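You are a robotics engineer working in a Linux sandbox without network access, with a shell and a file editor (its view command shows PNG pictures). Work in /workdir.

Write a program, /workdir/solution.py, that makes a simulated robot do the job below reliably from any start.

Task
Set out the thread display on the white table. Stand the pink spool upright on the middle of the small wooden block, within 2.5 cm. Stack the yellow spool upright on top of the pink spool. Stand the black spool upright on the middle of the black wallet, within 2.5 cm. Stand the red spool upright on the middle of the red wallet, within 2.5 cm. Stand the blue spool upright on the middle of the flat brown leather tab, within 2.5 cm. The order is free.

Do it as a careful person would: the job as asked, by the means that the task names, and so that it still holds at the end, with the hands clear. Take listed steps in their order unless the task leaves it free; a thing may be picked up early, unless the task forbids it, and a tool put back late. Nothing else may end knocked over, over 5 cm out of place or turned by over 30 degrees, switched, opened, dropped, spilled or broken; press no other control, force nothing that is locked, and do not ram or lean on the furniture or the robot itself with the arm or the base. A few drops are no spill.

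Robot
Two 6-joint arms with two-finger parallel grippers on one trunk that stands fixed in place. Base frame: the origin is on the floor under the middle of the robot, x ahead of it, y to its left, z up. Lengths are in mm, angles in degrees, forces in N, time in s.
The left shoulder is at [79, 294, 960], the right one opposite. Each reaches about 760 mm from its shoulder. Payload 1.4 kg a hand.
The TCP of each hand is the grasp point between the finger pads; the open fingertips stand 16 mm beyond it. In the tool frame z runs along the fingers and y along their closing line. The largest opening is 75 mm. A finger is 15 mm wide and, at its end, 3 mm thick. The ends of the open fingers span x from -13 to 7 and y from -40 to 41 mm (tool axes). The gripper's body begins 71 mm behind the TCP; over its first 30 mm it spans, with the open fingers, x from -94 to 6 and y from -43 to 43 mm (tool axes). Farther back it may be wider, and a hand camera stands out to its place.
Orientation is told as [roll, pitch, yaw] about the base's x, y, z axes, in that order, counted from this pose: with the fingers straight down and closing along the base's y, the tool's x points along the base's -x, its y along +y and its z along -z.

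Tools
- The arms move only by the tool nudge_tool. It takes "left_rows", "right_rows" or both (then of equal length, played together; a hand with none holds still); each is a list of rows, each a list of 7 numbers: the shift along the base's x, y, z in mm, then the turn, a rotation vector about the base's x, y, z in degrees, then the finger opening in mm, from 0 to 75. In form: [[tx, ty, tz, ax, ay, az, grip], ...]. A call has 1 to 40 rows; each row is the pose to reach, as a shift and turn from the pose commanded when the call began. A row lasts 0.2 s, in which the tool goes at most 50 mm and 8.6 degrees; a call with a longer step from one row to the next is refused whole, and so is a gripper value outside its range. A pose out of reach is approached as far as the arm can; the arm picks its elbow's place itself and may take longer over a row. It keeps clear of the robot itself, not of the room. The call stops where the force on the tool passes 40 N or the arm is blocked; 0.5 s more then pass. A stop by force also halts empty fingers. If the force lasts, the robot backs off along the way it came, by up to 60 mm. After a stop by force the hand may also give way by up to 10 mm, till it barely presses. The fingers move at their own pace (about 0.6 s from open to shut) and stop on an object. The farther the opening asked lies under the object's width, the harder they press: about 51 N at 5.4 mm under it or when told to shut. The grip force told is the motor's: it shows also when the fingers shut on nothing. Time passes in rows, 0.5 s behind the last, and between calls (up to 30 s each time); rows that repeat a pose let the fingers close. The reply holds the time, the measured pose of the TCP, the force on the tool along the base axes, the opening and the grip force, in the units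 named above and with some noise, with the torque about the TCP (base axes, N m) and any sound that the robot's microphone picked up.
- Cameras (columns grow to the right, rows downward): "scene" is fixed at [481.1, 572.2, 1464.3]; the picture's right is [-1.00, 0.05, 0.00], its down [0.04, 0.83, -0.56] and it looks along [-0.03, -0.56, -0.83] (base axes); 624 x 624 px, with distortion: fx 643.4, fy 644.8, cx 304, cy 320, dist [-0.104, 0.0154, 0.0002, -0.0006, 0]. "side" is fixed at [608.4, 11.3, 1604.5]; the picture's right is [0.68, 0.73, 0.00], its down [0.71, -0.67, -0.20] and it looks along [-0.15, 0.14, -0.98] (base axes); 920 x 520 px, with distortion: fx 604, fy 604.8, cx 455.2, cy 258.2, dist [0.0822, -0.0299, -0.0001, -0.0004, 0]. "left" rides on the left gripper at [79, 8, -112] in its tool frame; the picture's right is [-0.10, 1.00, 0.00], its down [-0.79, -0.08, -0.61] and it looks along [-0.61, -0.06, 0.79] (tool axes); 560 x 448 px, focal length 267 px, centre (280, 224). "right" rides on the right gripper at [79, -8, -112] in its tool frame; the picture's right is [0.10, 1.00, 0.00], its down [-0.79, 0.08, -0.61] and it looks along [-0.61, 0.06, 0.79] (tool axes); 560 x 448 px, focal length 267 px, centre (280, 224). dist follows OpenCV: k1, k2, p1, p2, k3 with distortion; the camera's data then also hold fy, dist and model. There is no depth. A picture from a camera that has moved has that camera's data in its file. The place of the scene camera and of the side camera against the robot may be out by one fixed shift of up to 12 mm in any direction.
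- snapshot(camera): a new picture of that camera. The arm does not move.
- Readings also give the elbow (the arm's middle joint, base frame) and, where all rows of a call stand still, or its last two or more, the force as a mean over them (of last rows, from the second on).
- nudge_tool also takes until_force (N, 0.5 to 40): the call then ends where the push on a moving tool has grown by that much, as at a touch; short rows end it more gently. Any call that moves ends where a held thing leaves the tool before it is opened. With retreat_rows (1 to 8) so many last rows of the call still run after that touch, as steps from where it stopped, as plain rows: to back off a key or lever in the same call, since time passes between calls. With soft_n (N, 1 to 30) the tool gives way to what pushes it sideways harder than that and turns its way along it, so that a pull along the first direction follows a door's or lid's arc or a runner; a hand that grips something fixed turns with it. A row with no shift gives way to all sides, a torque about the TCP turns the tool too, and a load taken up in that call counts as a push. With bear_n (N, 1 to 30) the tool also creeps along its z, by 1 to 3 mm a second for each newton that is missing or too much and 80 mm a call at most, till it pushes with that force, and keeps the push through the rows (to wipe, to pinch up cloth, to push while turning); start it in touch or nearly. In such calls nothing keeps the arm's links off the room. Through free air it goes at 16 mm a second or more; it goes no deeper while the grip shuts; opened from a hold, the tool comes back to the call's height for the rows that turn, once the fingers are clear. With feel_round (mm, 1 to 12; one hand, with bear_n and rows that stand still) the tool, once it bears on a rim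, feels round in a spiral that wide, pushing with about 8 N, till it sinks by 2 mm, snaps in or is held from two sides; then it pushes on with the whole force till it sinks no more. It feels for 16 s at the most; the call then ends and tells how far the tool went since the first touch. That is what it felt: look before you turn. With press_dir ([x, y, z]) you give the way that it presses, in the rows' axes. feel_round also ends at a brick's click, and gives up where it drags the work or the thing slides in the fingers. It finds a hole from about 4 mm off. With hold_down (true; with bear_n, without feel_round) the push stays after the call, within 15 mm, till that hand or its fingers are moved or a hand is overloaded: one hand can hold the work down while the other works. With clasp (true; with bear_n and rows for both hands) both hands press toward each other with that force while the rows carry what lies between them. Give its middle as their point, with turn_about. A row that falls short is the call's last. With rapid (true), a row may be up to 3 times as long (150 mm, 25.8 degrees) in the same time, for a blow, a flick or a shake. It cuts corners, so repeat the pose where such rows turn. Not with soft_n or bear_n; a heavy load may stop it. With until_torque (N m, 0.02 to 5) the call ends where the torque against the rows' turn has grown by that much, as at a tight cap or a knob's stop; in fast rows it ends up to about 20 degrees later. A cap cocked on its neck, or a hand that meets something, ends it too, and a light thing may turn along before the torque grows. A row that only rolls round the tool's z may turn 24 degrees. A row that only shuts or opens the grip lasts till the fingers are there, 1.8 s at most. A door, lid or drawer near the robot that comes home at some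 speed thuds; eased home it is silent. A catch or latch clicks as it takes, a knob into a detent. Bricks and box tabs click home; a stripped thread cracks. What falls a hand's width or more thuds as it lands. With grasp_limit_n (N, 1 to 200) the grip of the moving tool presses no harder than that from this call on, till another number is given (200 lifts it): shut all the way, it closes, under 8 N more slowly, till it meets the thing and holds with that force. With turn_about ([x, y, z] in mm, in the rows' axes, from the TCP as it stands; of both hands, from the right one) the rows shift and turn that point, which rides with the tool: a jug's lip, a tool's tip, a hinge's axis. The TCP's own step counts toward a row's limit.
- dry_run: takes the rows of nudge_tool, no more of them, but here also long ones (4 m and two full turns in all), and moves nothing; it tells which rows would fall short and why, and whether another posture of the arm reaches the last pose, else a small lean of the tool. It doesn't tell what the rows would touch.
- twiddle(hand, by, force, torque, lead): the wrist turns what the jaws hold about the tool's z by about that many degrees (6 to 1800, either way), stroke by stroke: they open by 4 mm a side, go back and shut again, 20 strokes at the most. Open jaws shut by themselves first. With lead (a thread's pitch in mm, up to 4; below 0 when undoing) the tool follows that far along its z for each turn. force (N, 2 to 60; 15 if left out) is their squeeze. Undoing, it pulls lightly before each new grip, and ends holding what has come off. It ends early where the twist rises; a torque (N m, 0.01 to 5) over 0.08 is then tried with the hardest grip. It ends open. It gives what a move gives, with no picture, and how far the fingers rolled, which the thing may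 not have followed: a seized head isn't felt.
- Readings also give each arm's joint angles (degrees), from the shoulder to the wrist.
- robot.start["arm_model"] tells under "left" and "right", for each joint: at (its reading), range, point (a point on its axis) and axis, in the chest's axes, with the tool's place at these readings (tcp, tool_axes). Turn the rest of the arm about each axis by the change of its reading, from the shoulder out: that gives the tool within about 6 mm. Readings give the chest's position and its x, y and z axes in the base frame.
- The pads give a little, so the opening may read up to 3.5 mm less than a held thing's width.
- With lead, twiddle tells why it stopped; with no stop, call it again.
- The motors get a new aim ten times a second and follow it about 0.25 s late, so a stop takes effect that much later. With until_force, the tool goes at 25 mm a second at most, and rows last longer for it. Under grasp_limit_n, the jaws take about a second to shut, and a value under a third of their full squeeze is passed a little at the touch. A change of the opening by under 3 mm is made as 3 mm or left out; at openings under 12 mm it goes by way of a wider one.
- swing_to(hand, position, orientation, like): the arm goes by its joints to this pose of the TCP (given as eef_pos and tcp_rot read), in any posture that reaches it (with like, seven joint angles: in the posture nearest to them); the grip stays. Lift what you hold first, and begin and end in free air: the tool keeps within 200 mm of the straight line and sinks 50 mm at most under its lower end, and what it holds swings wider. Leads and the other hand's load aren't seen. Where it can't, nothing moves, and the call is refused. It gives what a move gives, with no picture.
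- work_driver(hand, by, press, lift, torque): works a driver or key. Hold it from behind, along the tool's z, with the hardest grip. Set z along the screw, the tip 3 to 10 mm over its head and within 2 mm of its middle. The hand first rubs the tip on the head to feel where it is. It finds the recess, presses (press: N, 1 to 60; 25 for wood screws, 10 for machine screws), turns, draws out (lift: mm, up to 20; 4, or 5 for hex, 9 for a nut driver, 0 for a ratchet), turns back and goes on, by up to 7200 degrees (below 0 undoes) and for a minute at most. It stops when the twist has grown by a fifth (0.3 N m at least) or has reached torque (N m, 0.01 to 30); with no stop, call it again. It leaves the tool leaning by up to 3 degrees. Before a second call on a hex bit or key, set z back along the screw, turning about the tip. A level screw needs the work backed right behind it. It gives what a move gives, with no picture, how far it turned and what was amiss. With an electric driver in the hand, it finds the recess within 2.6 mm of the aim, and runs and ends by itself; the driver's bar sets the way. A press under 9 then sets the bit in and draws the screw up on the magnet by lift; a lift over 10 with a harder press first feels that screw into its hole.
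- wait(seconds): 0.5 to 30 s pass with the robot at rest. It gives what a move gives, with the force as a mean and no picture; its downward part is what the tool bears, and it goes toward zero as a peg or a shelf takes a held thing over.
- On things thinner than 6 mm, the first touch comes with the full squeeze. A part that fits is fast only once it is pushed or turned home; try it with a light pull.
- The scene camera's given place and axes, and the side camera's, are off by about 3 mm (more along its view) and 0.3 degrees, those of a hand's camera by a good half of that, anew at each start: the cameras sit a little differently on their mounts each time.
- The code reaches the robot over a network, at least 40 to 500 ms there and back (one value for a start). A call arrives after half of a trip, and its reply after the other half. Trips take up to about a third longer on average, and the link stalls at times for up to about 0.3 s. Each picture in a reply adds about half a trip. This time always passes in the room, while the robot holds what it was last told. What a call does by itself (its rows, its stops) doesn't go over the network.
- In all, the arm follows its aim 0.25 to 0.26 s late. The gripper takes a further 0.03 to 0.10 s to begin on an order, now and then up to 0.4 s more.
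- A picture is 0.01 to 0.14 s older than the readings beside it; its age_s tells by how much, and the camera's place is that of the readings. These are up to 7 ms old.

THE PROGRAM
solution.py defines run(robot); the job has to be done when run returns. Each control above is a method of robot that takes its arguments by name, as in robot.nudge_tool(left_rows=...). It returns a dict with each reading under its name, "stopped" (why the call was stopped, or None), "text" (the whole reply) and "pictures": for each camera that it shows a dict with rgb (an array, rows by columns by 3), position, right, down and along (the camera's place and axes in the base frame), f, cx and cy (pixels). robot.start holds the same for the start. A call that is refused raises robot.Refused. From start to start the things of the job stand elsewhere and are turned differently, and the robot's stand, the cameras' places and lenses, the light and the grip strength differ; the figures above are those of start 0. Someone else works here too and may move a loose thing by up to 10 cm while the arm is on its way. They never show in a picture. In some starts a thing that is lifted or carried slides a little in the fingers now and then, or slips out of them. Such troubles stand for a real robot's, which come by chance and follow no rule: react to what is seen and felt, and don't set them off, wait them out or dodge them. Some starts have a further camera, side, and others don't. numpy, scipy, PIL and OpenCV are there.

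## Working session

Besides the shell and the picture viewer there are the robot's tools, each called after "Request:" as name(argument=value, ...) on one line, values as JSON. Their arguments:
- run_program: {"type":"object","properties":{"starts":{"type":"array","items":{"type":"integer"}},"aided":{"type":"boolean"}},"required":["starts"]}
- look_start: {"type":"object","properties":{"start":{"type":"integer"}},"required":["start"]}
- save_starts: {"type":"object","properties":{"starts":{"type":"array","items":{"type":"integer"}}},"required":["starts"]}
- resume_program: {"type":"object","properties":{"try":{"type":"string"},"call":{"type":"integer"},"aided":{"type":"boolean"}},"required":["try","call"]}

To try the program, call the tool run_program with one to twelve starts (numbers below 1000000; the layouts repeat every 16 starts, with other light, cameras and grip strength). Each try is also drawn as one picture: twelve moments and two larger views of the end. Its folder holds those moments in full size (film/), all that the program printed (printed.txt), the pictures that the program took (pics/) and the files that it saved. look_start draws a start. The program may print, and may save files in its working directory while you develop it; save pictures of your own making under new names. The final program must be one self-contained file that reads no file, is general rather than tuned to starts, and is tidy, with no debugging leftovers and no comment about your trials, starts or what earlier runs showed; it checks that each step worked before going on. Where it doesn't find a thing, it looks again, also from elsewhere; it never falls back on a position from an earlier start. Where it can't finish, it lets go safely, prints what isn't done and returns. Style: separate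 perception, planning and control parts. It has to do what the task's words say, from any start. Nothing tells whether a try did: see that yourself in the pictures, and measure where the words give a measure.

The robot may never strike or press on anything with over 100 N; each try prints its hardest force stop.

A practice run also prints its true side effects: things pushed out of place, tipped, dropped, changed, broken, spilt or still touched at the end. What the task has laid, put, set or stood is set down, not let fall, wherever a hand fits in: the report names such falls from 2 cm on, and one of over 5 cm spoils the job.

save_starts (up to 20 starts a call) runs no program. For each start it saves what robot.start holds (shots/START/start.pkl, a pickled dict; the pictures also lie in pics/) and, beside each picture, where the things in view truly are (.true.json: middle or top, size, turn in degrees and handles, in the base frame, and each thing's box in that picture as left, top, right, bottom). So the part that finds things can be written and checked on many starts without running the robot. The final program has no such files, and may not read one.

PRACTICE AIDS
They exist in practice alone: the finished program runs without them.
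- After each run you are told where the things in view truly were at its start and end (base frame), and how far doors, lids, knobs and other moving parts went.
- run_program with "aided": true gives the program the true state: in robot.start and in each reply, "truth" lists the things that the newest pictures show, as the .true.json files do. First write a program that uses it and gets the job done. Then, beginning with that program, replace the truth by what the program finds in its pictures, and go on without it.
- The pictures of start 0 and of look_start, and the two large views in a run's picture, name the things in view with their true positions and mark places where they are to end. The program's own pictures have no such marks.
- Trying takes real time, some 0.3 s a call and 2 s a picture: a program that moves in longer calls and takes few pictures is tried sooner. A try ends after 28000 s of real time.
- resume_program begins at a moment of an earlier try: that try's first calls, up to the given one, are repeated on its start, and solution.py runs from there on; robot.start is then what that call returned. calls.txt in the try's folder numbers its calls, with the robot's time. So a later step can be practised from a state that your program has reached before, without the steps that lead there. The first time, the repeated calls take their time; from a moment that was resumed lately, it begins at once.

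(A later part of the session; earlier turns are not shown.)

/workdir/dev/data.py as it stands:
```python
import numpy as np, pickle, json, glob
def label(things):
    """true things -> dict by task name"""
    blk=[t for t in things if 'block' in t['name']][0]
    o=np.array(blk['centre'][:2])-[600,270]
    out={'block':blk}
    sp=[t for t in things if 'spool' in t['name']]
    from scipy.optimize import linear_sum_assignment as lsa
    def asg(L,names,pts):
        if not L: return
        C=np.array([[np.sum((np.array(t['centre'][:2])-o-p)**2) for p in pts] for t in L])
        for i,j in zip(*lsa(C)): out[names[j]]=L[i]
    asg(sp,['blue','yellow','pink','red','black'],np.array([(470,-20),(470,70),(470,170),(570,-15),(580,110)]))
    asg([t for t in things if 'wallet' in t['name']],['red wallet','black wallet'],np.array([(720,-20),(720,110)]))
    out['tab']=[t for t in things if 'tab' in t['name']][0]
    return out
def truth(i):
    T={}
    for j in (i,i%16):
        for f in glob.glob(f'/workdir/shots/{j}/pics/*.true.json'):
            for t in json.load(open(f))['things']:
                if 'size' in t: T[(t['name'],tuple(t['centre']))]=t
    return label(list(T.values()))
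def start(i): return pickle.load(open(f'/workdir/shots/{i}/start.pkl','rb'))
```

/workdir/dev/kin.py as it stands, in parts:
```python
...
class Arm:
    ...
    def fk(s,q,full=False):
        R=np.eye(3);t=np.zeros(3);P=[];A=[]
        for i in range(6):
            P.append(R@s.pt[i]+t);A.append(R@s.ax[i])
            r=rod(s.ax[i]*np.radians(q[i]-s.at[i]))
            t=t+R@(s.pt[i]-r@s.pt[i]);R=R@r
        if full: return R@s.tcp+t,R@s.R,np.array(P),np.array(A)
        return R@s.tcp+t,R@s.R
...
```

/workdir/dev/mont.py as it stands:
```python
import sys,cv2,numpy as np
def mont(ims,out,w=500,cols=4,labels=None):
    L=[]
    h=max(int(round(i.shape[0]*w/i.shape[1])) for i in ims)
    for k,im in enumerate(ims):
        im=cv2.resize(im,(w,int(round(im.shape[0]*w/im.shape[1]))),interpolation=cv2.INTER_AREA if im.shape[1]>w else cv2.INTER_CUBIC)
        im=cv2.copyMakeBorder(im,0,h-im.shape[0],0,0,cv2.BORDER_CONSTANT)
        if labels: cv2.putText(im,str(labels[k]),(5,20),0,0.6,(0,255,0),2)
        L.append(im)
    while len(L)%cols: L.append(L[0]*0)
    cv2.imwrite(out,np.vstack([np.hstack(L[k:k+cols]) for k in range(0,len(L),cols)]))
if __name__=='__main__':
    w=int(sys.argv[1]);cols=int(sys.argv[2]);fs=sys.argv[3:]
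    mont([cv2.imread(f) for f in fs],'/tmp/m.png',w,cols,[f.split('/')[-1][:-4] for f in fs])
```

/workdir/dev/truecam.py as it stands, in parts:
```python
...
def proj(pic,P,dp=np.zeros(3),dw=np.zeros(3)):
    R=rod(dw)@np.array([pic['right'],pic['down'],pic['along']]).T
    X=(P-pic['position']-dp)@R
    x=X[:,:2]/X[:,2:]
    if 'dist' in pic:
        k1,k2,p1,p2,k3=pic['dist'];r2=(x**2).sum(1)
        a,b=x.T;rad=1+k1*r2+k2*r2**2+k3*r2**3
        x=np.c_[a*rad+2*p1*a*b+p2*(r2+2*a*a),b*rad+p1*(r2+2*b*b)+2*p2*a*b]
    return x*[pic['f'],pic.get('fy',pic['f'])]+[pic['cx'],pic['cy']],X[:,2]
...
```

```bash
cd /workdir/dev; cat > proto.py <<'E'
import itertools, cv2, numpy as np
from scipy.spatial.transform import Rotation
UP=np.array([0,0,1.])
def unit(v): return v/np.linalg.norm(v,axis=-1,keepdims=True)
def turn(v): return Rotation.from_rotvec(v).as_matrix()
def ramp(x,a,b): return np.clip((x-a)/(b-a),0,1)
PAINT={'blue':(221,14,.3,.45,.12),'yellow':(44,8,.42,.55,.25),'pink':(-4,15,.11,.18,.3),'red':(1,11,.36,.48,.15),'wood':(31.5,5,.42,.55,.2),'leather':(22.5,5,.35,.47,.15)}
def likeness(hsv,paint):
    h,s,v=hsv[...,0],hsv[...,1],hsv[...,2]
    if paint=='black': return ramp(v,.42,.30)*ramp(s*v,.12,.07)
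    if paint=='white': return ramp(v,.33,.45)*ramp(s,.24,.15)
    hue,w,s0,s1,v0=PAINT[paint]
    m=ramp(np.abs((h-hue+180)%360-180),w*1.25,w*.8)*ramp(s,s0,s1)*ramp(v,v0*.7,v0)
    if paint=='pink': m=m*ramp(s,.5,.42)
    return m
class View:
    def __init__(s,pic,gain=None):
        s.pic=pic;s.eye=np.array(pic['position'],float)
        U,_,V=np.linalg.svd(np.array([pic['right'],pic['down'],pic['along']]).T); s.axes=U@V
        s.f=np.array([pic['f'],pic.get('fy',pic['f'])]);s.c=np.array([pic['cx'],pic['cy']]);s.dist=pic.get('dist')
        raw=pic['rgb'].astype(np.float32);s.size=np.array(raw.shape[1::-1])
        if gain is None:
            g=np.array([(x,y,650) for x in range(400,800,8) for y in range(-250,300,8)],float)
            u=s.project(g);u=u[s.inside(u)].astype(int)
            v=raw[u[:,1],u[:,0]];L=v.mean(1);hi=np.percentile(L,90)
            w=v[(L>.6*hi)&(v.max(1)<250)]
            gain=1/(np.median(w/w.mean(1)[:,None],0)*hi)
        s.gain=gain;s.rgb=(raw*gain).astype(np.float32)
        s.hsv=cv2.cvtColor(cv2.GaussianBlur(s.rgb,(0,0),.7),cv2.COLOR_RGB2HSV);s.maps={}
        s.hidden=np.zeros(raw.shape[:2],np.uint8)
    def paint(s,p):
        if p not in s.maps: s.maps[p]=likeness(s.hsv,p).astype(np.float32)
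        return s.maps[p]
    def depth(s,P): return (P-s.eye)@s.axes[:,2]
    def project(s,P):
        X=(P-s.eye)@s.axes;x=X[...,:2]/np.maximum(X[...,2:],5)
        if s.dist is not None:
            k1,k2,p1,p2,k3=s.dist;a,b=x[...,0],x[...,1];r=np.minimum(a*a+b*b,1.5);k=1+r*(k1+r*(k2+r*k3))
            x=np.stack([a*k+2*p1*a*b+p2*(r+2*a*a),b*k+p1*(r+2*b*b)+2*p2*a*b],-1)
        return x*s.f+s.c-PIXOFF
    def inside(s,u,m=1): return ((u>=m)&(u<=s.size-1-m)).all(-1)
PIXOFF=0.5
class Spool:
    R=15.;r=14.;H=56.;fl=3.;fl0=3.
    def hull(s,p,R):
        a=np.linspace(0,2*np.pi,16,endpoint=False)
        ring=s.R*np.c_[np.cos(a),np.sin(a),0*a]
        return np.r_[ring,ring+s.H*UP]@R.T+p
    def contour(s,p,R,eye):
        a=R[:,2];d=eye-p;he=d@a;e=d-he*a;D=max(np.linalg.norm(e),s.R+1);u=e/D;v=np.cross(a,u)
        f0=np.arccos(s.r/D);P=[];T=[];O=[]
        def arc(h,outer,sgn):
            f=sgn*np.linspace(-.85,.85,9)*f0;rad=np.cos(f)[:,None]*u+np.sin(f)[:,None]*v
            P.append(p+h*a+(s.R if outer else s.r)*rad);T.append(np.cross(a,rad));O.append(np.tile(sgn*a,(9,1)))
        def line(sgn):
            lo=s.fl0+1.5+5.4*max(0,-he)/D;hi=s.H-s.fl-1.5-5.4*max(0,he-s.H)/D
            if hi<=lo: return
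            h=np.linspace(lo,hi,10)[::-sgn];rad=np.cos(f0)*u+sgn*np.sin(f0)*v
            P.append(p+h[:,None]*a+s.r*rad);T.append(np.tile(a,(10,1)));O.append(np.tile(rad,(10,1)))
        arc(s.H-s.fl,he>s.H-s.fl,1);line(1);arc(s.fl0,he<s.fl0,-1);line(-1)
        return np.vstack(P),np.vstack(T),np.vstack(O)
class Box:
    def __init__(s,size,rho): s.size=np.array(size,float);s.rho=rho;s.H=size[2]
    def hull(s,p,R): return (np.array(list(itertools.product([-.5,.5],[-.5,.5],[0,1])))*s.size)@R.T+p
    def contour(s,p,R,eye):
        half=s.size/2-s.rho;c=p+R[:,2]*s.H/2;e=R.T@(eye-c);P=[];T=[];O=[];I=np.eye(3)
        for k in range(3):
            i,j=(k+1)%3,(k+2)%3
            for a,b in itertools.product([-1,1],repeat=2):
                if (a*e[i]>half[i])==(b*e[j]>half[j]): continue
                n=int(round(half[k]/5))
                if n<1: continue
                mid=a*half[i]*I[i]+b*half[j]*I[j];out=unit(np.cross(I[k],e-mid));out*=np.sign(out@mid)
                P.append(mid+s.rho*out+((np.arange(n)+.5)/n*2-1)[:,None]*half[k]*I[k]);T.append(np.tile(I[k],(n,1)));O.append(np.tile(out,(n,1)))
        return np.vstack(P)@R.T+c,np.vstack(T)@R.T,np.vstack(O)@R.T
SPOOL=Spool();WAL=Box((110,85,22.5),6.)
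SH={'block':(Box((130,120,90),2.),'wood'),'tab':(Box((40,100,3),0.),'leather'),'red wallet':(WAL,'red'),'black wallet':(WAL,'black')}
for c in ['blue','yellow','pink','red','black']: SH[c]=(SPOOL,c)
def fill(img,u,val=1):
    cv2.fillConvexPoly(img,cv2.convexHull(np.round(np.clip(u,-2000,2000)*8).astype(np.int32)),val,cv2.LINE_8,3)
def sample(img,u):
    u=u.astype(np.float32);return cv2.remap(img,u[...,0],u[...,1],cv2.INTER_LINEAR,borderMode=cv2.BORDER_REPLICATE)
def edges(view,name,p,R,hidden,reach):
    shape,paint=SH[name]
    P,T,O=shape.contour(p,R,view.eye);u=view.project(P)
    t=unit(view.project(P+.1*T)-u+1e-12);n=np.c_[-t[:,1],t[:,0]];n*=np.sign(((view.project(P+.1*O)-u)*n).sum(1))[:,None]
    s=np.arange(-reach-4,reach+4.1,.5);g=u[:,None]+s[None,:,None]*n[:,None]
    rgb=(sample(view.rgb,g+t[:,None])+sample(view.rgb,g-t[:,None])+sample(view.rgb,g))/3
    m=sample(view.paint(paint),g);hid=sample(hidden,g)>0;hid|=~view.inside(g)
    k=np.arange(8,len(s)-8)
    ins=sum(m[:,k-j] for j in (3,4,5,6))/4;out=sum(m[:,k+j] for j in (3,4,5,6))/4
    cin=sum(rgb[:,k-j] for j in (3,4,5))/3;cout=sum(rgb[:,k+j] for j in (3,4,5))/3
    grad=np.linalg.norm(rgb[:,k+1]-rgb[:,k-1],axis=2)
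    bad=np.any([hid[:,k+j] for j in(-4,0,4)],0)
    sc=np.clip(ins-out,0,1)*np.sqrt(grad)*~bad*(1-.3*(s[k]/reach)**2)
    b=sc.argmax(1);i=np.arange(len(u))
    ci,co=cin[i,b],cout[i,b];d=co-ci
    win=rgb[i[:,None],k[b][:,None]+np.arange(-4,5)]
    al=np.clip(((win-ci[:,None])*d[:,None]).sum(2)/((d*d).sum(1)[:,None]+1e-9),0,1)
    off=s[k[b]]+.5*(4.5-al.sum(1))
    ok=((ins-out)[i,b]>.45)&(sc[i,b]>0)&(np.linalg.norm(d,axis=1)>.1)&(view.depth(P)>30)
    vis=~hid[:,len(s)//2]&(view.depth(P)>30)
    return P[ok],n[ok],(u+off[:,None]*n)[ok],vis.sum()
def hidden_for(view,name,poses):
    h=view.hidden.copy();d=np.linalg.norm(poses[name][0]-view.eye)
    for k,(p,R) in poses.items():
        if k!=name and (np.linalg.norm(p-view.eye)<d or SH[k][1]==SH[name][1]) and view.depth(SH[k][0].hull(p,R)).max()>20:
            fill(h,view.project(SH[k][0].hull(p,R)))
    return h
def shift_search(view,poses,rad):
    tot=np.zeros((2*rad+1,)*2,np.float32)
    for k,(p,R) in poses.items():
        shape,paint=SH[k]
        if view.depth(shape.hull(p,R)).min()<30: continue
        u=view.project(shape.contour(p,R,view.eye)[0]);lo=np.floor(u.min(0)).astype(int)-6;hi=np.ceil(u.max(0)).astype(int)+7
        if (hi<0).any() or (lo>view.size).any() or (hi-lo).max()>600: continue
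        t=np.zeros((hi-lo)[::-1],np.uint8);fill(t,u-lo);ring=cv2.dilate(t,np.ones((9,9),np.uint8))-t
        T=(t/max(t.sum(),1)-.7*ring/max(ring.sum(),1)).astype(np.float32)
        m=view.paint(paint)*(view.hidden==0)
        crop=cv2.warpAffine(m,np.float32([[1,0,rad-lo[0]],[0,1,rad-lo[1]]]),tuple(int(x) for x in hi-lo+2*rad))
        tot+=cv2.GaussianBlur(np.maximum(cv2.matchTemplate(crop,T,cv2.TM_CCORR),0),(0,0),2)
    y,x=np.unravel_index(tot.argmax(),tot.shape);return np.array([x,y])-rad,tot.max()
def hand_mask(view,side,width,pos,rot):
    R=Rotation.from_euler('xyz',rot,degrees=True).as_matrix()@np.diag([-1.,1,-1])
    w=width/2
    for sg in(-1,1):
        F=np.array([(8,w-1,18),(-14,w-1,18),(8,w+5,18),(-14,w+5,18),(10,w-1,-62),(10,w+30,-62),(-50,w-1,-62),(-50,w+30,-62)],float)*[1,sg,1]
        fill(view.hidden,view.project(F@R.T+pos))
    B=np.array(list(itertools.product([8,-94],[-70,70],[-56,-110])),float)
    fill(view.hidden,view.project(B@R.T+pos))
def fit_view(view,poses,pivot,sig=(15,5),rad=40):
    d,sc=shift_search(view,poses,rad)
    e0,A0=view.eye.copy(),view.axes.copy()
    w=A0@np.array([d[1],-d[0],0])/view.f[0]
    view.axes=turn(w)@A0
    prior=np.diag(1/np.r_[[sig[0]]*3,[np.radians(sig[1])]*3]**2)
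    def cur():
        Rr=view.axes@A0.T;return np.r_[view.eye+Rr@(pivot-e0)-pivot,Rotation.from_matrix(Rr).as_rotvec()]
    for reach in (12,10,7,5,3,3,2):
        E={k:edges(view,k,p,R,hidden_for(view,k,poses),reach) for k,(p,R) in poses.items() if view.depth(SH[k][0].hull(p,R)).max()>30}
        P,n,u=[np.vstack([e[j] for e in E.values()]) for j in range(3)]
        W0=np.concatenate([np.full(len(e[0]),{'black wallet':.15,'red wallet':.3}.get(k,1.)) for k,e in E.items()])
        for it in range(4):
            u0=view.project(P);r=((u0-u)*n).sum(1)
            g=np.stack([((view.project(P+.01*a)-u0)*n).sum(1)*100 for a in np.eye(3)],1)
            x=cur();pv=pivot+x[:3]
            J=-np.c_[g,np.cross(P-pv,g)];W=W0/(1+(r/max(.7,reach/3))**2)
            H=J.T@(J*W[:,None])+prior
            dx=-np.linalg.solve(H,J.T@(W*r)+prior@x);Rr=turn(dx[3:])
            view.eye=Rr@(view.eye-pv)+pv+dx[:3];view.axes=Rr@view.axes
    sd=np.sqrt(np.diag(np.linalg.inv(H)))
    x=cur();return np.r_[x[:3],np.degrees(x[3:])],np.r_[sd[:3],np.degrees(sd[3:])],np.median(np.abs(r)),E
def draw(view,poses,E,z=2):
    im=cv2.resize(view.pic['rgb'][:,:,::-1],None,fx=z,fy=z,interpolation=cv2.INTER_CUBIC)
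    cs,_=cv2.findContours(cv2.resize(view.hidden,None,fx=z,fy=z),cv2.RETR_LIST,cv2.CHAIN_APPROX_SIMPLE);cv2.drawContours(im,cs,-1,(255,255,0),1)
    for k,e in E.items():
        for q in view.project(SH[k][0].contour(*poses[k],view.eye)[0]): cv2.circle(im,tuple(int(v) for v in np.clip((q+.5)*z,-9999,9999)),2,(255,0,255),-1)
        for q in e[2]: cv2.circle(im,tuple(int(v) for v in (q+.5)*z),1,(0,255,0),-1)
    return im
def true_poses(tr): return {k:(np.r_[t['centre'][:2],650.],turn(UP*np.radians(t['yaw']))) for k,t in tr.items()}
E
cat > an1.py <<'E'
from proto import *
import data,pickle,sys
from mont import mont
np.set_printoptions(suppress=True,precision=1,linewidth=200)
for i in range(20):
    st=data.start(i);poses=true_poses(data.truth(i));print(i,end=' ')
    for c in ['scene','side','left','right']:
        v=View(st['pictures'][c])
        if c in('left','right'):
            pv=np.array(st[c+'_eef_pos']);hand_mask(v,c,75,pv,st[c+'_tcp_rot']);x,sd,r,E=fit_view(v,poses,pv)
        else: x,sd,r,E=fit_view(v,poses,v.eye.copy(),(8,.3),15)
        print(c,x,round(r,2),end='|')
    print()
for i in (0,5,9):
    L=pickle.load(open(f'../runs/003_start{i}/log.pkl','rb'));poses=true_poses(data.truth(i));gain={};ims=[]
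    for r in L:
        for c in ('left','right'):
            if c in r['pictures']:
                v=View(r['pictures'][c],gain.get(c));gain[c]=v.gain;pv=np.array(r[c+'_eef_pos'])
                hand_mask(v,c,r[c+'_grip_width'],pv,r[c+'_tcp_rot']);x,sd,res,E=fit_view(v,poses,pv)
                print(i,c,pv,r[c+'_tcp_rot'],x,sd,round(res,2));ims.append(draw(v,poses,E))
    mont(ims[2:],f'/tmp/f{i}.png',660,3)
E
time python3 an1.py
```

```text
0 scene [-3.8  3.3  5.6  0.2  0.1  0.2] 0.3|side [-1.1  5.2  0.8  0.3 -0.   0.1] 0.18|left [ 1.1 -8.1  2.4 -1.7 -3.2  4. ] 0.59|right [ 0.2 -2.  -2.  -2.2 -0.4  1.5] 0.21|
1 scene [ 3.2 -1.9  3.1  0.4 -0.1 -0.1] 0.47|side [ 1.9 -3.2  0.9 -0.1  0.1  0.1] 0.22|left [-1.7 -7.   4.9 -0.3  0.1  1.7] 0.33|right [-3.9 -2.5  1.7 -0.1 -0.4  1.5] 0.24|
2 scene [ 1.5 -0.7  4.3  0.2  0.1  0.2] 0.35|side [ 5.2  1.4  1.5  0.2 -0.2 -0. ] 0.29|left [ 2.9  1.1  3.3 -0.3  2.6 -3.4] 0.4|right [-6.8 18.1  4.7  3.2 -4.5  1.9] 0.3|
3 scene [-5.3 -6.5  4.3  0.3  0.1  0. ] 0.24|side [-3.9 -3.7  0.6  0.   0.1  0.2] 0.17|left [-1.8  6.8  0.   1.8  4.   2.4] 0.38|right [ 2.  -9.1 -4.7 -1.4  3.5  0.2] 0.32|
4 scene [-4.9  8.4 -0.9  0.2 -0.   0.1] 0.33|side [-0.4  5.6  0.4  0.1 -0.   0.1] 0.29|left [-3.1 -4.8  2.4  0.2 -0.1 -2. ] 0.45|right [-2.3  2.2 -0.3  0.8 -0.9 -3.2] 0.34|
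5 scene [-3.7  2.1  0.8  0.  -0.   0. ] 0.32|side [-4.2  1.  -2.3 -0.   0.2 -0. ] 0.22|left [-2.2 -3.3 -2.1 -0.  -0.7  1.4] 0.29|right [-2.7  0.4 -1.   2.7  0.6 -1.9] 0.39|
6 scene [ 0.5  3.3  4.6  0.3 -0.1  0.3] 0.2|side [ 3.1  4.8 -0.8  0.2 -0.   0. ] 0.21|left [-1.7 -2.2 -0.1 -1.1  0.5  1.9] 0.35|right [ 0.3  0.1 -2.  -0.4  0.2  1.2] 0.36|
7 scene [ 0.2 -9.1  5.5  0.   0.2  0.1] 0.42|side [ 2.6 -4.9  0.8 -0.1  0.  -0. ] 0.22|left [ 0.8  1.5  0.9  3.1 -0.3  1.9] 0.37|right [ 2.  -1.1 -1.5  1.4  1.  -0.1] 0.24|
8 scene [ 9.3  1.8 -1.3  0.3 -0.2  0.2] 0.26|side [ 3.8 -0.1  3.   0.1  0.1  0. ] 0.38|left [-0.5 -2.1 -2.6 -0.2 -1.   0.3] 0.23|right [ 1.8 -4.6 -1.9 -1.1  2.3  1.2] 0.22|
9 scene [-0.7 -5.6 -1.5 -0.3  0.2 -0. ] 0.34|side [-2.7 -8.1 -1.  -0.   0.   0.1] 0.22|left [-0.3  5.4  0.8  1.8  2.2  0.3] 0.41|right [-2.9  9.8  1.7  1.4 -3.7  5.7] 0.27|
10 scene [-2.3  0.4 -2.3 -0.1  0.2 -0.1] 0.36|side [ 0.8 -2.7  1.8 -0.  -0.1  0.2] 0.2|left [-6.3  2.1  5.9 -0.4  2.5  0.7] 0.36|right [-0.5 -1.9 -1.4  0.4  0.6  4.4] 0.2|
11 scene [ 0.8  1.4  0.1 -0.1 -0.   0.1] 0.25|side [ 3.5  5.6  0.7  0.1  0.1 -0.1] 0.24|left [ 0.1 -5.9  3.3  2.2 -1.5  0.7] 0.44|right [-1.6  3.3 -0.2  0.6 -0.6  5.7] 0.39|
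12 scene [ 9.4 -4.7  2.5 -0.1 -0.  -0.1] 0.29|side [ 2.3 -0.  -0.1  0.  -0.  -0.1] 0.24|left [-2.8  0.4  2.1  1.   1.3  2.1] 0.35|right [ 0.3  5.3 -2.4  0.7 -4.8  2.6] 0.34|
13 scene [ 6.5 -7.5  6.3  0.2 -0.  -0.2] 0.45|side [ 5.8 -1.1 -0.9  0.1 -0.  -0.1] 0.15|left [-2.5  1.4 -1.1  1.2 -0.7  1.1] 0.22|right [ 1.1 -0.9 -3.5  2.8 -0.1  0.5] 0.33|
14 scene [-6.4 -6.9  5.1  0.   0.1 -0.1] 0.37|side [-2.4 -4.2  1.6 -0.   0.1  0.1] 0.15|left [ 5.1  9.5  2.3  1.6  4.7 -1.1] 0.41|right [ 1.8 -3.3 -3.3 -1.1 -0.7  3.2] 0.38|
15 scene [ 4.7 -5.1  3.1 -0.   0.  -0.2] 0.31|side [ 3.2 -0.9  2.1 -0.  -0.1 -0. ] 0.23|left [ 0.1 -2.4  5.7  3.6  1.5 -0.2] 0.39|right [-1.7 13.9 -3.5  3.8 -4.7 -2.3] 0.31|
16 scene [ 8.   2.  -1.9  0.3 -0.2  0. ] 0.39|side [ 1.6  0.8 -1.9  0.1 -0.  -0.1] 0.21|left [ 0.6 -4.1 -1.1 -2.2 -2.8  4.2] 0.36|right [ 1.2 -3.7 -0.4 -2.1 -0.3  1.3] 0.29|
17 scene [-2.7  5.1 -2.   0.2  0.3  0.1] 0.27|side [ 0.9  3.2  1.3  0.2 -0.1  0.1] 0.27|left [-0.2 -7.   1.8 -0.8 -0.4  1.6] 0.38|right [-1.3 -0.7 -2.   0.1 -0.5  1.5] 0.36|
18 scene [-4.2 -2.8 -5.4 -0.4  0.2 -0.1] 0.27|side [-2.8 -2.7 -3.2 -0.   0.   0.2] 0.23|left [-4.9  3.   4.4 -1.   2.  -3.1] 0.34|right [-2.2 17.2  1.   3.  -4.5  1.7] 0.27|
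19 scene [ 1.8  4.3 -1.7 -0.1  0.  -0.1] 0.31|side [ 4.4  0.5  1.9  0.1 -0.  -0.1] 0.24|left [-4.7  0.8  2.7  1.3  3.7  2.5] 0.36|right [-2.1 -6.3 -2.3 -0.3  3.5  0.4] 0.36|
0 left [338.4 201.1 965.1] [0.5, 0.6, -0.1] [ 1.1 -8.1  2.4 -1.7 -3.2  4. ] [1.7 1.8 1.8 0.2 0.3 0.2] 0.59
0 right [318.6 -95.4 941.7] [0.5, 0.1, 0.1] [ 0.2 -2.  -2.  -2.2 -0.4  1.5] [1.9 1.5 1.8 0.2 0.4 0.2] 0.21
0 right [ 397.4 -150.1  902.9] [0.4, 0.0, 25.1] [-0.3  1.1 -1.  -2.5 -0.   1.6] [2.2 2.4 2.2 0.5 0.5 0.2] 0.22
0 right [423.5 -52.  801.1] [0.6, -30.6, 34.4] [ 1.3 -2.2 -4.  -2.9 -0.3  0.3] [0.5 0.4 0.5 0.1 0.2 0.1] 0.28
0 right [447.9 -34.5 738.5] [0.6, -30.0, 34.4] [ 1.2 -2.4 -5.5 -3.2 -0.6  0.3] [0.3 0.3 0.3 0.1 0.2 0.1] 0.37
0 right [469.9 -19.7 696.8] [0.6, -30.0, 34.3] [ 0.4 -2.9 -5.4 -3.2 -0.3  0.4] [0.3 0.3 0.4 0.1 0.2 0.1] 0.48
0 right [515.4 -34.5 802.4] [0.3, -55.4, 30.5] [ 0.6  0.6 -5.6 -2.7  0.2  0. ] [0.3 0.3 0.3 0.1 0.1 0.1] 0.44
0 right [558.2 -10.4 768. ] [0.3, -55.7, 30.4] [-2.2 -0.9 -4.9 -2.9  0.3 -0.3] [0.5 0.3 0.3 0.1 0.2 0.1] 0.5
0 right [699.9 -21.9 792.2] [0.2, -58.8, 24.0] [  5.1   5.6 -11.   -1.4   1.5   1. ] [3.6 1.4 2.4 0.6 1.  1.1] 0.22
0 left [399.1 201.9 901.4] [0.6, 0.4, -20.0] [-0.5 -7.7  1.7 -1.5 -3.3  4.5] [1.1 1.2 1.  0.2 0.3 0.1] 0.4
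0 left [398.6 200.3 787.5] [0.8, -39.8, -16.9] [-2.4 -4.  11.9 -3.7 -2.6  2.2] [0.4 0.4 0.5 0.1 0.1 0.1] 0.53
0 left [435.7 189.1 731.7] [0.8, -39.0, -16.8] [-2.2 -3.8 11.6 -3.7 -2.4  2.3] [0.3 0.2 0.3 0.1 0.1 0.1] 0.6
0 left [466.3 179.4 693.6] [0.8, -39.0, -16.8] [-1.6 -3.4 12.  -3.7 -2.2  2.3] [0.3 0.2 0.1 0.1 0.1 0.1] 0.62
0 left [560.9 271.1 868.2] [0.5, -40.0, -3.7] [-3.5 -4.6 13.3 -2.6 -3.7  2.2] [1.8 0.9 1.2 0.2 0.4 0.3] 0.52
0 left [574.3 121.8 796.7] [0.2, -54.4, -19.0] [-3.5 -1.9 14.2 -3.7 -2.   1.8] [0.6 0.5 0.3 0.1 0.1 0.2] 0.48
0 left [699.5 109.5 790.3] [0.5, -58.0, -16.6] [-0.7  2.3 11.6 -4.6 -1.4 -0.4] [12.1  3.   4.7  1.2  1.4  2.1] 0.14
5 left [338.  205.1 935.5] [0.3, -0.3, -0.1] [-2.2 -3.3 -2.1 -0.  -0.7  1.4] [1.5 1.1 1.3 0.2 0.3 0.1] 0.29
5 right [ 368.3 -139.   914.8] [0.5, 0.0, 0.1] [-2.7  0.5 -1.   2.7  0.6 -1.9] [1.4 1.  1.1 0.2 0.3 0.1] 0.38
5 right [ 398.4 -149.4  902.2] [0.4, -0.3, 25.0] [-4.4  2.2 -2.1  2.4  0.8 -1.8] [1.4 1.2 1.2 0.3 0.3 0.1] 0.38
5 right [ 372.3 -100.9  795.7] [0.4, -29.9, 32.7] [-5.6 -2.7 -0.8  2.   1.6 -0.5] [0.6 0.4 0.5 0.1 0.2 0.1] 0.34
5 right [397.2 -84.6 736.9] [0.4, -29.8, 32.7] [-5.4 -3.9 -0.6  2.1  1.7 -0.6] [0.3 0.3 0.3 0.1 0.2 0.1] 0.43
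5 right [419.6 -70.2 694.5] [0.4, -29.9, 32.7] [-6.  -5.  -1.   1.6  0.9 -0.6] [0.4 0.3 0.4 0.1 0.2 0.1] 0.48
5 right [478.1 -85.4 796.8] [-0.2, -54.6, 27.7] [-5.9 -2.8 -0.1  1.7  1.3  1.3] [0.4 0.4 0.4 0.1 0.1 0.1] 0.55
5 right [526.  -62.6 768.4] [-0.2, -55.8, 27.5] [-7.6 -3.8  0.4  1.4  0.8  1. ] [0.6 0.3 0.4 0.1 0.2 0.1] 0.58
5 right [649.5 -73.1 791.4] [0.0, -58.7, 21.8] [-1.   0.5 -6.3  3.   1.4  2.2] [5.8 1.9 2.9 0.7 1.  1.1] 0.2
5 left [398.4 199.2 901.6] [0.3, -0.7, -19.7] [-1.  -1.4 -0.5  0.  -0.3  1.4] [1.2 0.9 1.1 0.2 0.3 0.1] 0.28
5 left [347.2 137.9 786.6] [0.3, -41.0, -29.8] [ 0.7  1.6  0.6 -0.2  0.5  0.5] [0.3 0.4 0.4 0.1 0.1 0.1] 0.24
5 left [381.4 118.6 731.2] [0.3, -40.3, -29.8] [ 1.   2.  -1.3 -0.3  0.4  0.4] [0.4 0.3 0.4 0.1 0.1 0.1] 0.33
5 left [410.7 102.6 694. ] [0.3, -40.5, -29.6] [ 1.1  1.5 -1.3 -0.3  0.5  0.2] [0.4 0.3 0.3 0.1 0.1 0.1] 0.28
5 left [510.6 224.4 868.3] [0.4, -41.2, -10.0] [ 1.8 -3.6  1.1 -0.4  0.5  0.2] [1.2 0.8 0.6 0.2 0.3 0.2] 0.21
5 left [507.3  68.  793.1] [0.0, -54.6, -27.3] [ 2.7  0.4 -1.3  0.2  1.   0.2] [0.5 0.2 0.3 0.1 0.1 0.1] 0.29
5 left [649.9  61.3 790.2] [0.5, -59.1, -22.5] [-3.4 -0.6 -2.6 -0.1  0.3  0.3] [5.7 1.9 1.7 0.6 1.1 1.3] 0.06
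9 left [308.8 129.8 961.7] [0.1, -0.5, -0.2] [-0.3  5.4  0.8  1.8  2.2  0.3] [2.1 1.6 1.8 0.2 0.4 0.2] 0.41
9 right [ 305.9 -132.4  960.2] [0.1, 0.2, -0.1] [-2.9  9.8  1.7  1.4 -3.7  5.7] [1.4 1.7 1.4 0.3 0.3 0.1] 0.27
9 right [ 396.7 -149.4  903.2] [0.2, 0.4, 24.6] [-1.4  8.5 -0.6  0.9 -3.8  5.9] [1.4 2.  1.  0.4 0.3 0.1] 0.26
9 right [ 379.2 -151.9  792.6] [0.2, -29.0, 24.9] [-3.1  4.7  9.  -1.5 -4.6  4.8] [0.5 0.4 0.5 0.1 0.2 0.1] 0.29
9 right [ 409.6 -137.5  735.7] [0.2, -29.3, 24.7] [-3.8  4.9  8.6 -1.5 -4.4  4.9] [0.4 0.3 0.3 0.1 0.2 0.1] 0.4
9 right [ 433.5 -125.3  693.4] [0.2, -29.4, 24.6] [-5.8  4.8  7.3 -2.  -5.1  4.8] [0.4 0.2 0.4 0.1 0.2 0.1] 0.58
9 right [ 489.8 -124.9  796.8] [0.7, -54.6, 21.6] [-9.5  2.5 11.8 -3.1 -5.4  3.2] [0.7 0.4 0.6 0.1 0.2 0.1] 0.27
9 right [ 535.5 -106.4  764.4] [0.6, -54.9, 21.5] [-10.4   2.5   9.8  -3.   -5.8   3.1] [0.5 0.3 0.6 0.1 0.2 0.1] 0.3
9 right [ 649.9 -123.5  789.2] [0.6, -58.5, 15.9] [-0.3  2.8  6.9 -2.6 -3.7  5.2] [12.1  2.3  4.6  1.1  1.6  2. ] 0.16
9 left [399.7 201.2 903.2] [0.3, -1.3, -19.8] [-1.3  4.6  3.8  1.2  2.5  0.5] [1.7 1.  1.2 0.2 0.4 0.1] 0.32
9 left [374.   86.3 788. ] [0.3, -40.7, -34.4] [ 0.8 10.7 -6.   2.1  2.7  0.2] [0.3 0.4 0.5 0.1 0.1 0.1] 0.35
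9 left [409.7  63.1 730.8] [0.3, -40.6, -34.4] [ 1.2 11.  -7.8  2.   2.4  0.2] [0.3 0.3 0.3 0.1 0.1 0.1] 0.42
9 left [436.5  45.7 692.6] [0.3, -40.6, -34.4] [ 2.4 11.4 -7.7  1.9  2.7 -0. ] [0.4 0.3 0.2 0.1 0.2 0.1] 0.54
9 left [512.2 177.7 867.9] [0.5, -41.3, -15.9] [-2.4  1.3 -4.9  1.3  3.  -0.1] [1.1 0.5 0.6 0.1 0.2 0.2] 0.24
9 left [549.9 -16.3 794. ] [0.2, -55.3, -32.6] [  3.5   9.5 -10.    2.3   3.5   0.2] [0.5 0.3 0.4 0.1 0.2 0.1] 0.31
9 left [651.4  11.3 792.4] [0.6, -59.3, -26.7] [-16.3  10.8  -1.7   3.8   3.9  -1.7] [8.9 1.8 2.6 0.5 1.8 2.3] 0.21
real	0m23.892s
user	0m23.443s
sys	0m0.680s
```

View /tmp/f0.png

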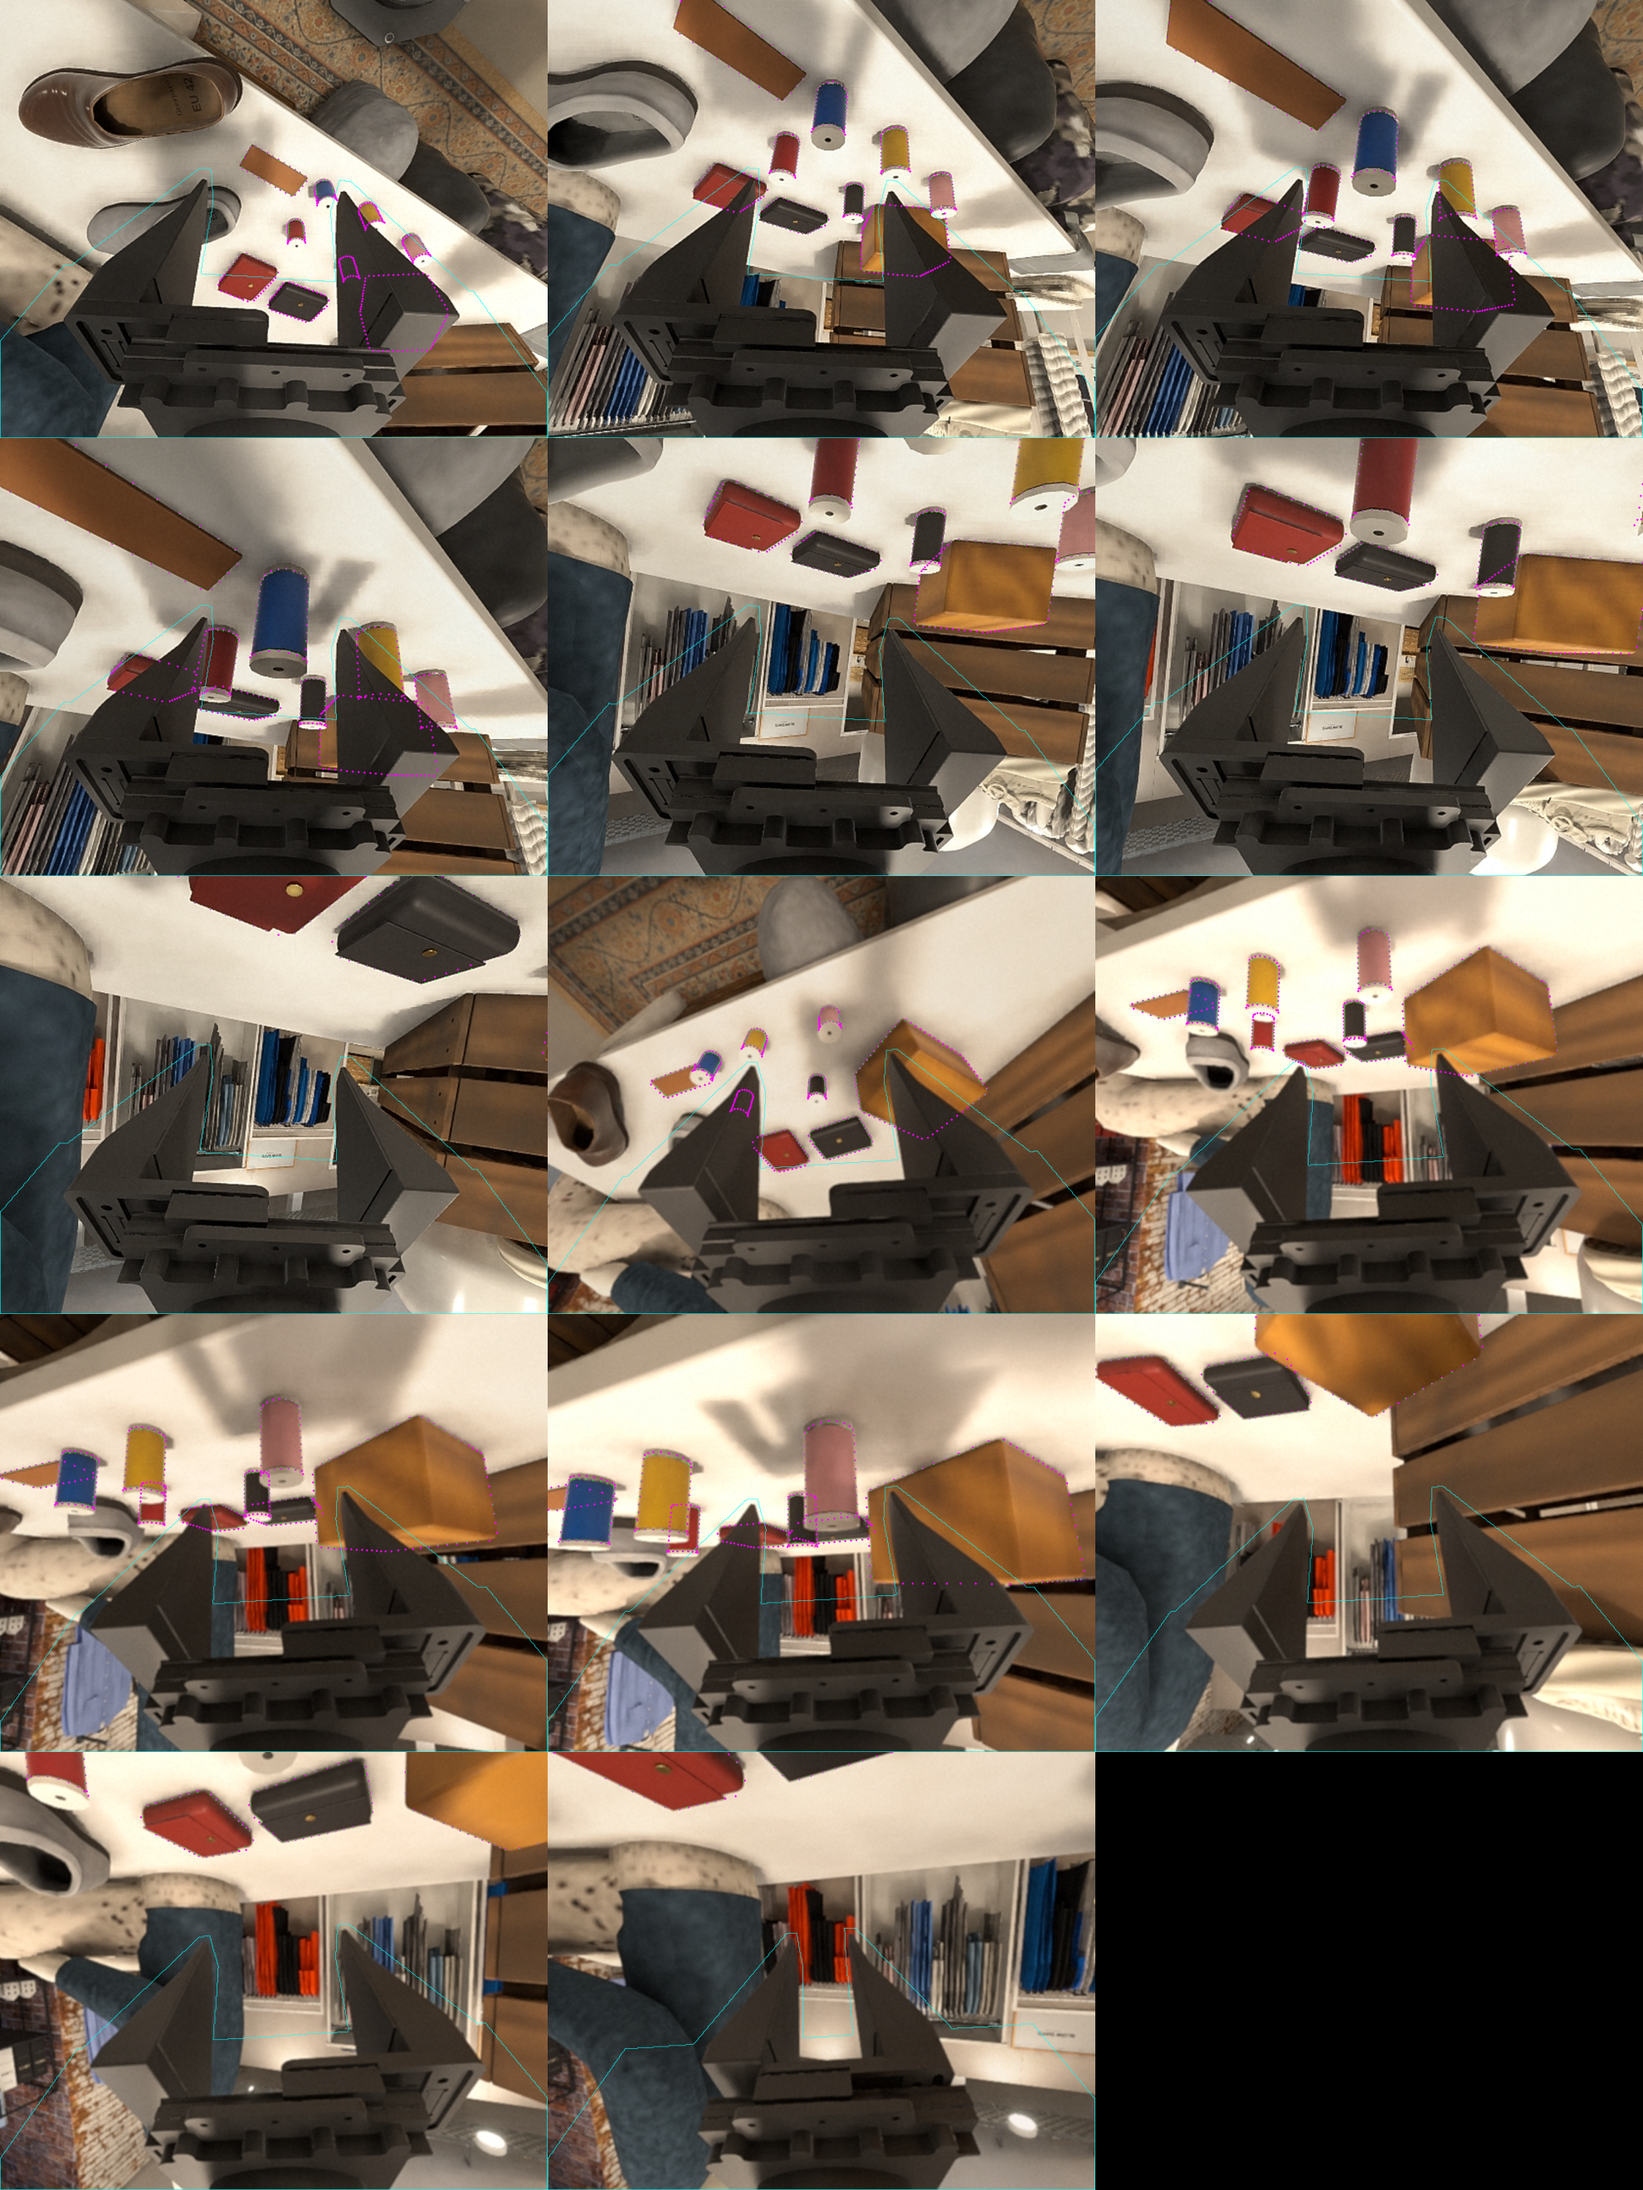

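```bash
cd /workdir/dev; cat > an2.py <<'E'
import proto
from proto import *
import data,pickle,sys
from kin import Arm
from scipy.optimize import least_squares
np.set_printoptions(suppress=True,precision=1,linewidth=200)
rows={}
res_by={}
for i in (0,5,9):
    L=pickle.load(open(f'../runs/003_start{i}/log.pkl','rb'));poses=true_poses(data.truth(i));gain={}
    for r in L:
        for c in ('left','right'):
            if c in r['pictures']:
                v=View(r['pictures'][c],gain.get(c));gain[c]=v.gain;pv=np.array(r[c+'_eef_pos'])
                hand_mask(v,c,r[c+'_grip_width'],pv,r[c+'_tcp_rot']);x,sd,res,E=fit_view(v,poses,pv)
                a=Arm(L[0],c);q=np.array(r[c+'_joint angles'])[a.idx]
                p,R,_,_=a.fk(q,True)
                rows.setdefault((i,c),[]).append((a,q,x,sd,p-pv))
                for k,e in E.items():
                    if len(e[0])==0: continue
                    rr=((e[2]-v.project(e[0]))*e[1]).sum(1);d=v.depth(e[0]);h=e[0][:,2]-650
                    for a_,b_,c_ in zip(rr,d,h):
                        part=('low' if c_<3.1 else 'top' if c_>SH[k][0].H-(3.1 if SH[k][0] is SPOOL else 8) else 'side')
                        res_by.setdefault((k,part),[]).append((a_,b_/267))
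for k,v in sorted(res_by.items()):
    v=np.array(v);n=v[:,1]<.75
    print(k,len(v),'px %.2f'%np.median(v[:,0]),'near px %.2f mm %.2f'%(np.median(v[n,0]),np.median(v[n,0]*v[n,1])) if n.any() else '','far px %.2f mm %.2f'%(np.median(v[~n,0]),np.median(v[~n,0]*v[~n,1])))
for k,v in rows.items():
    def res(z,raw=False):
        o=[]
        for a,q,x,sd,_ in v:
            p0,R0=a.fk(q);p1,R1=a.fk(q+z[:6])
            e=np.r_[p1-p0+R0@z[6:9],Rotation.from_matrix(R1@R0.T).as_rotvec(degrees=True)]-x
            o.append(e if raw else e/np.hypot(sd,[.7,.7,.7,.15,.15,.15]))
        return np.array(o) if raw else np.r_[np.ravel(o),z[:6]/5,z[6:]/2]
    s=least_squares(res,np.zeros(9));print(k,s.x);print(np.c_[res(s.x,True),[x[4] for x in v]])
E
python3 an2.py
```

```text
('black', 'low') 243 px -0.65 near px -0.84 mm -0.57 far px -0.64 mm -0.83
('black', 'side') 462 px -0.21 near px -0.01 mm -0.00 far px -0.22 mm -0.30
('black', 'top') 131 px -1.09 near px -0.31 mm -0.16 far px -1.16 mm -1.53
('black wallet', 'low') 400 px -0.11 near px 0.21 mm 0.15 far px -0.13 mm -0.17
('black wallet', 'side') 160 px -0.49 near px 0.15 mm 0.11 far px -0.50 mm -0.90
('black wallet', 'top') 597 px -0.15 near px 0.04 mm 0.03 far px -0.17 mm -0.28
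('block', 'low') 341 px -0.35 near px -0.23 mm -0.15 far px -0.38 mm -0.42
('block', 'side') 184 px -0.56 near px -0.17 mm -0.08 far px -0.58 mm -0.85
('block', 'top') 462 px -0.26 near px -0.03 mm -0.02 far px -0.27 mm -0.39
('blue', 'low') 265 px -0.59 near px -0.92 mm -0.62 far px -0.55 mm -0.72
('blue', 'side') 456 px -0.19 near px -0.07 mm -0.04 far px -0.21 mm -0.27
('blue', 'top') 135 px -0.64 near px -1.21 mm -0.61 far px -0.46 mm -0.61
('pink', 'low') 210 px 0.05 near px -0.06 mm -0.03 far px 0.05 mm 0.08
('pink', 'side') 455 px 0.04 near px 0.11 mm 0.07 far px 0.02 mm 0.03
('pink', 'top') 139 px -0.24 near px -1.79 mm -1.08 far px -0.01 mm -0.01
('red', 'low') 193 px -0.65 near px -2.58 mm -1.66 far px -0.60 mm -0.80
('red', 'side') 439 px -0.15 near px -0.15 mm -0.09 far px -0.16 mm -0.21
('red', 'top') 129 px -0.93 near px -0.38 mm -0.24 far px -1.07 mm -1.38
('red wallet', 'low') 292 px -0.20 near px 0.41 mm 0.28 far px -0.21 mm -0.35
('red wallet', 'side') 188 px -0.34 near px -0.05 mm -0.03 far px -0.34 mm -0.51
('red wallet', 'top') 465 px -0.28 near px 0.02 mm 0.01 far px -0.37 mm -0.67
('tab', 'low') 623 px -0.40 near px -0.64 mm -0.36 far px -0.34 mm -0.43
('yellow', 'low') 250 px -0.60 near px -0.74 mm -0.51 far px -0.59 mm -0.65
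('yellow', 'side') 405 px -0.11 near px 0.10 mm 0.06 far px -0.15 mm -0.18
('yellow', 'top') 98 px -0.17 near px -0.26 mm -0.14 far px -0.16 mm -0.17
(0, 'left') [-0.6 -1.9  2.3 -3.7 -0.9  3.2  3.  -3.2 -3.3]
[[ 1.5  1.  -0.7 -0.1  0.3 -0.2 -0.2 -0.1 -0.2]
 [ 1.8  2.4  1.8 -0.4  0.4 -0.7 -0.1 -0.3  0.1]
 [-1.  -0.  -2.5  0.1  0.2  0.2  0.   0.1 -0.1]
 [-0.  -0.2  0.4  0.  -0.   0.2  0.3 -0.7  0.1]
 [ 0.5 -0.6  1.3  0.1 -0.2  0.2 -0.   0.   0.1]
 [ 2.7  1.3 -2.7 -0.4  0.6  0.2  0.2 -0.2  0.4]
 [ 0.4 -0.1  0.  -0.4 -0.1 -0.2  0.3 -0.3  0.1]
 [ 0.5 -4.1  4.6  0.5 -0.8  1.8  0.4 -0.2  0.9]]
(0, 'right') [ 0.8  0.9 -0.8  1.3  2.4 -1.  -2.5 -0.6  0.6]
[[ 1.5 -2.6 -0.8 -0.6  0.3  0.3 -0.1  0.2  0.1]
 [ 1.5 -3.8 -1.3 -0.2  0.4  0.3  0.1 -0.3 -0.4]
 [-0.3  0.5  0.1  0.   0.1  0.2  0.   0.5  0.6]
 [-1.   0.6  0.8  0.3  0.3  0.2  0.1  0.2  0.5]
 [-1.   1.   0.3  0.3  0.   0.1 -0.2  0.3  0.3]
 [-0.1 -1.2  0.   0.1 -0.1 -0.6 -0.2 -0.1 -0.4]
 [ 1.9  0.7 -1.4  0.3 -0.1 -0.2 -0.  -0.4 -0. ]
 [-7.1 -4.7  3.7 -1.1 -1.  -1.7  0.1 -0.6 -0.2]]
(5, 'left') [-0.3  0.2 -0.3  0.4 -0.2  0.5 -0.5 -0.3  0.3]
[[ 2.7  3.5  2.2 -0.1  1.  -0.6  0.4  0.1 -0.1]
 [ 1.1  1.8  0.4 -0.1  0.7 -0.6  0.3  0.3  0.1]
 [ 0.  -1.7 -1.2 -0.1  0.   0.1  0.4 -0.1  0.2]
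 [-0.2 -1.8  0.3 -0.   0.1  0.1  0.  -0.3  0.1]
 [-0.4 -1.1  0.2 -0.   0.   0.4 -0.4 -0.  -0.3]
 [-1.2  4.4 -1.7 -0.  -0.1  0.3  0.2 -0.2  0.1]
 [-1.6  0.3  0.2 -0.5 -0.4  0.3 -0.4 -0.1 -0.4]
 [ 4.4  2.1  1.4 -0.3  0.2  0.1  0.2 -0.5  0.8]]
(5, 'right') [-0.9 -0.5  1.6 -1.  -2.5  0.8 -0.5 -1.1 -1.4]
[[-0.3 -0.4 -0.6 -0.5  0.6  0.3 -0.   0.4  0.1]
 [ 1.5 -2.1 -0.2 -0.2  0.4  0.1 -0.1 -0.3 -0.3]
 [-0.6  0.2 -0.6  0.1 -0.1  0.2  0.1  0.2  0.2]
 [-0.8  1.   0.4 -0.1 -0.2  0.2 -0.2  0.3 -0. ]
 [ 0.1  1.7  1.3  0.5  0.5  0.3  0.2  0.1 -0.1]
 [-0.6 -0.9 -0.7  0.1 -0.2 -0.6 -0.1 -0.3 -0.3]
 [ 1.7 -0.4 -0.9  0.3  0.3 -0.3  0.4 -0.1  0.5]
 [-3.2 -5.   4.7 -1.2 -0.6 -1.4  0.   0.2  0.4]]
(9, 'left') [-0.7  1.3 -1.6  3.7 -0.1 -0.5 -3.7  2.5 -0.4]
[[-1.2  4.2  2.1 -0.2  0.7 -0.2 -0.1 -0.4  0. ]
 [-1.4  2.9 -2.1 -0.3  0.7 -0.3 -0.2 -0.  -0.1]
 [ 0.4 -3.1  0.6  0.  -0.   0.   0.2  0.1 -0.1]
 [-0.4 -2.5  0.7  0.1  0.2  0.   0.  -0.3  0.3]
 [-2.1 -2.2 -0.3  0.2 -0.1  0.2  0.  -0.2  0. ]
 [ 0.8  7.4 -0.4 -0.2  0.1  0.3 -0.1 -0.2 -0.2]
 [-1.7  0.4  0.2 -0.2 -0.9  0.1 -0.3 -0.3  0.2]
 [16.5  0.5 -9.3 -2.  -1.   2.  -0.4 -0.7 -0.5]]
(9, 'right') [ 0.8 -1.1  2.5 -5.   0.8 -5.2  5.8  6.2 -6.7]
[[ 4.7 -1.  -2.1 -0.4  0.1  0.3 -0.4  0.3 -0.1]
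 [ 3.5 -1.8  1.9 -0.2  0.2  0.1 -0.7 -0.1  0.3]
 [-1.5 -1.4 -2.7  0.1 -0.1  0.1  0.1 -0.1  0.2]
 [-1.  -1.2 -0.2  0.  -0.4 -0.  -0.5 -0.   0.1]
 [ 1.2 -0.5  2.2  0.5  0.4  0.   0.2 -0.2 -0.2]
 [ 0.3  0.8 -1.7  0.   0.2 -0.1  0.3 -0.2  0.4]
 [ 1.6  1.7  1.1  0.   0.6 -0.1 -0.1 -0.1  0. ]
 [-7.2  4.   3.4 -1.1 -1.2 -2.5 -0.3 -0.6 -0.9]]
```

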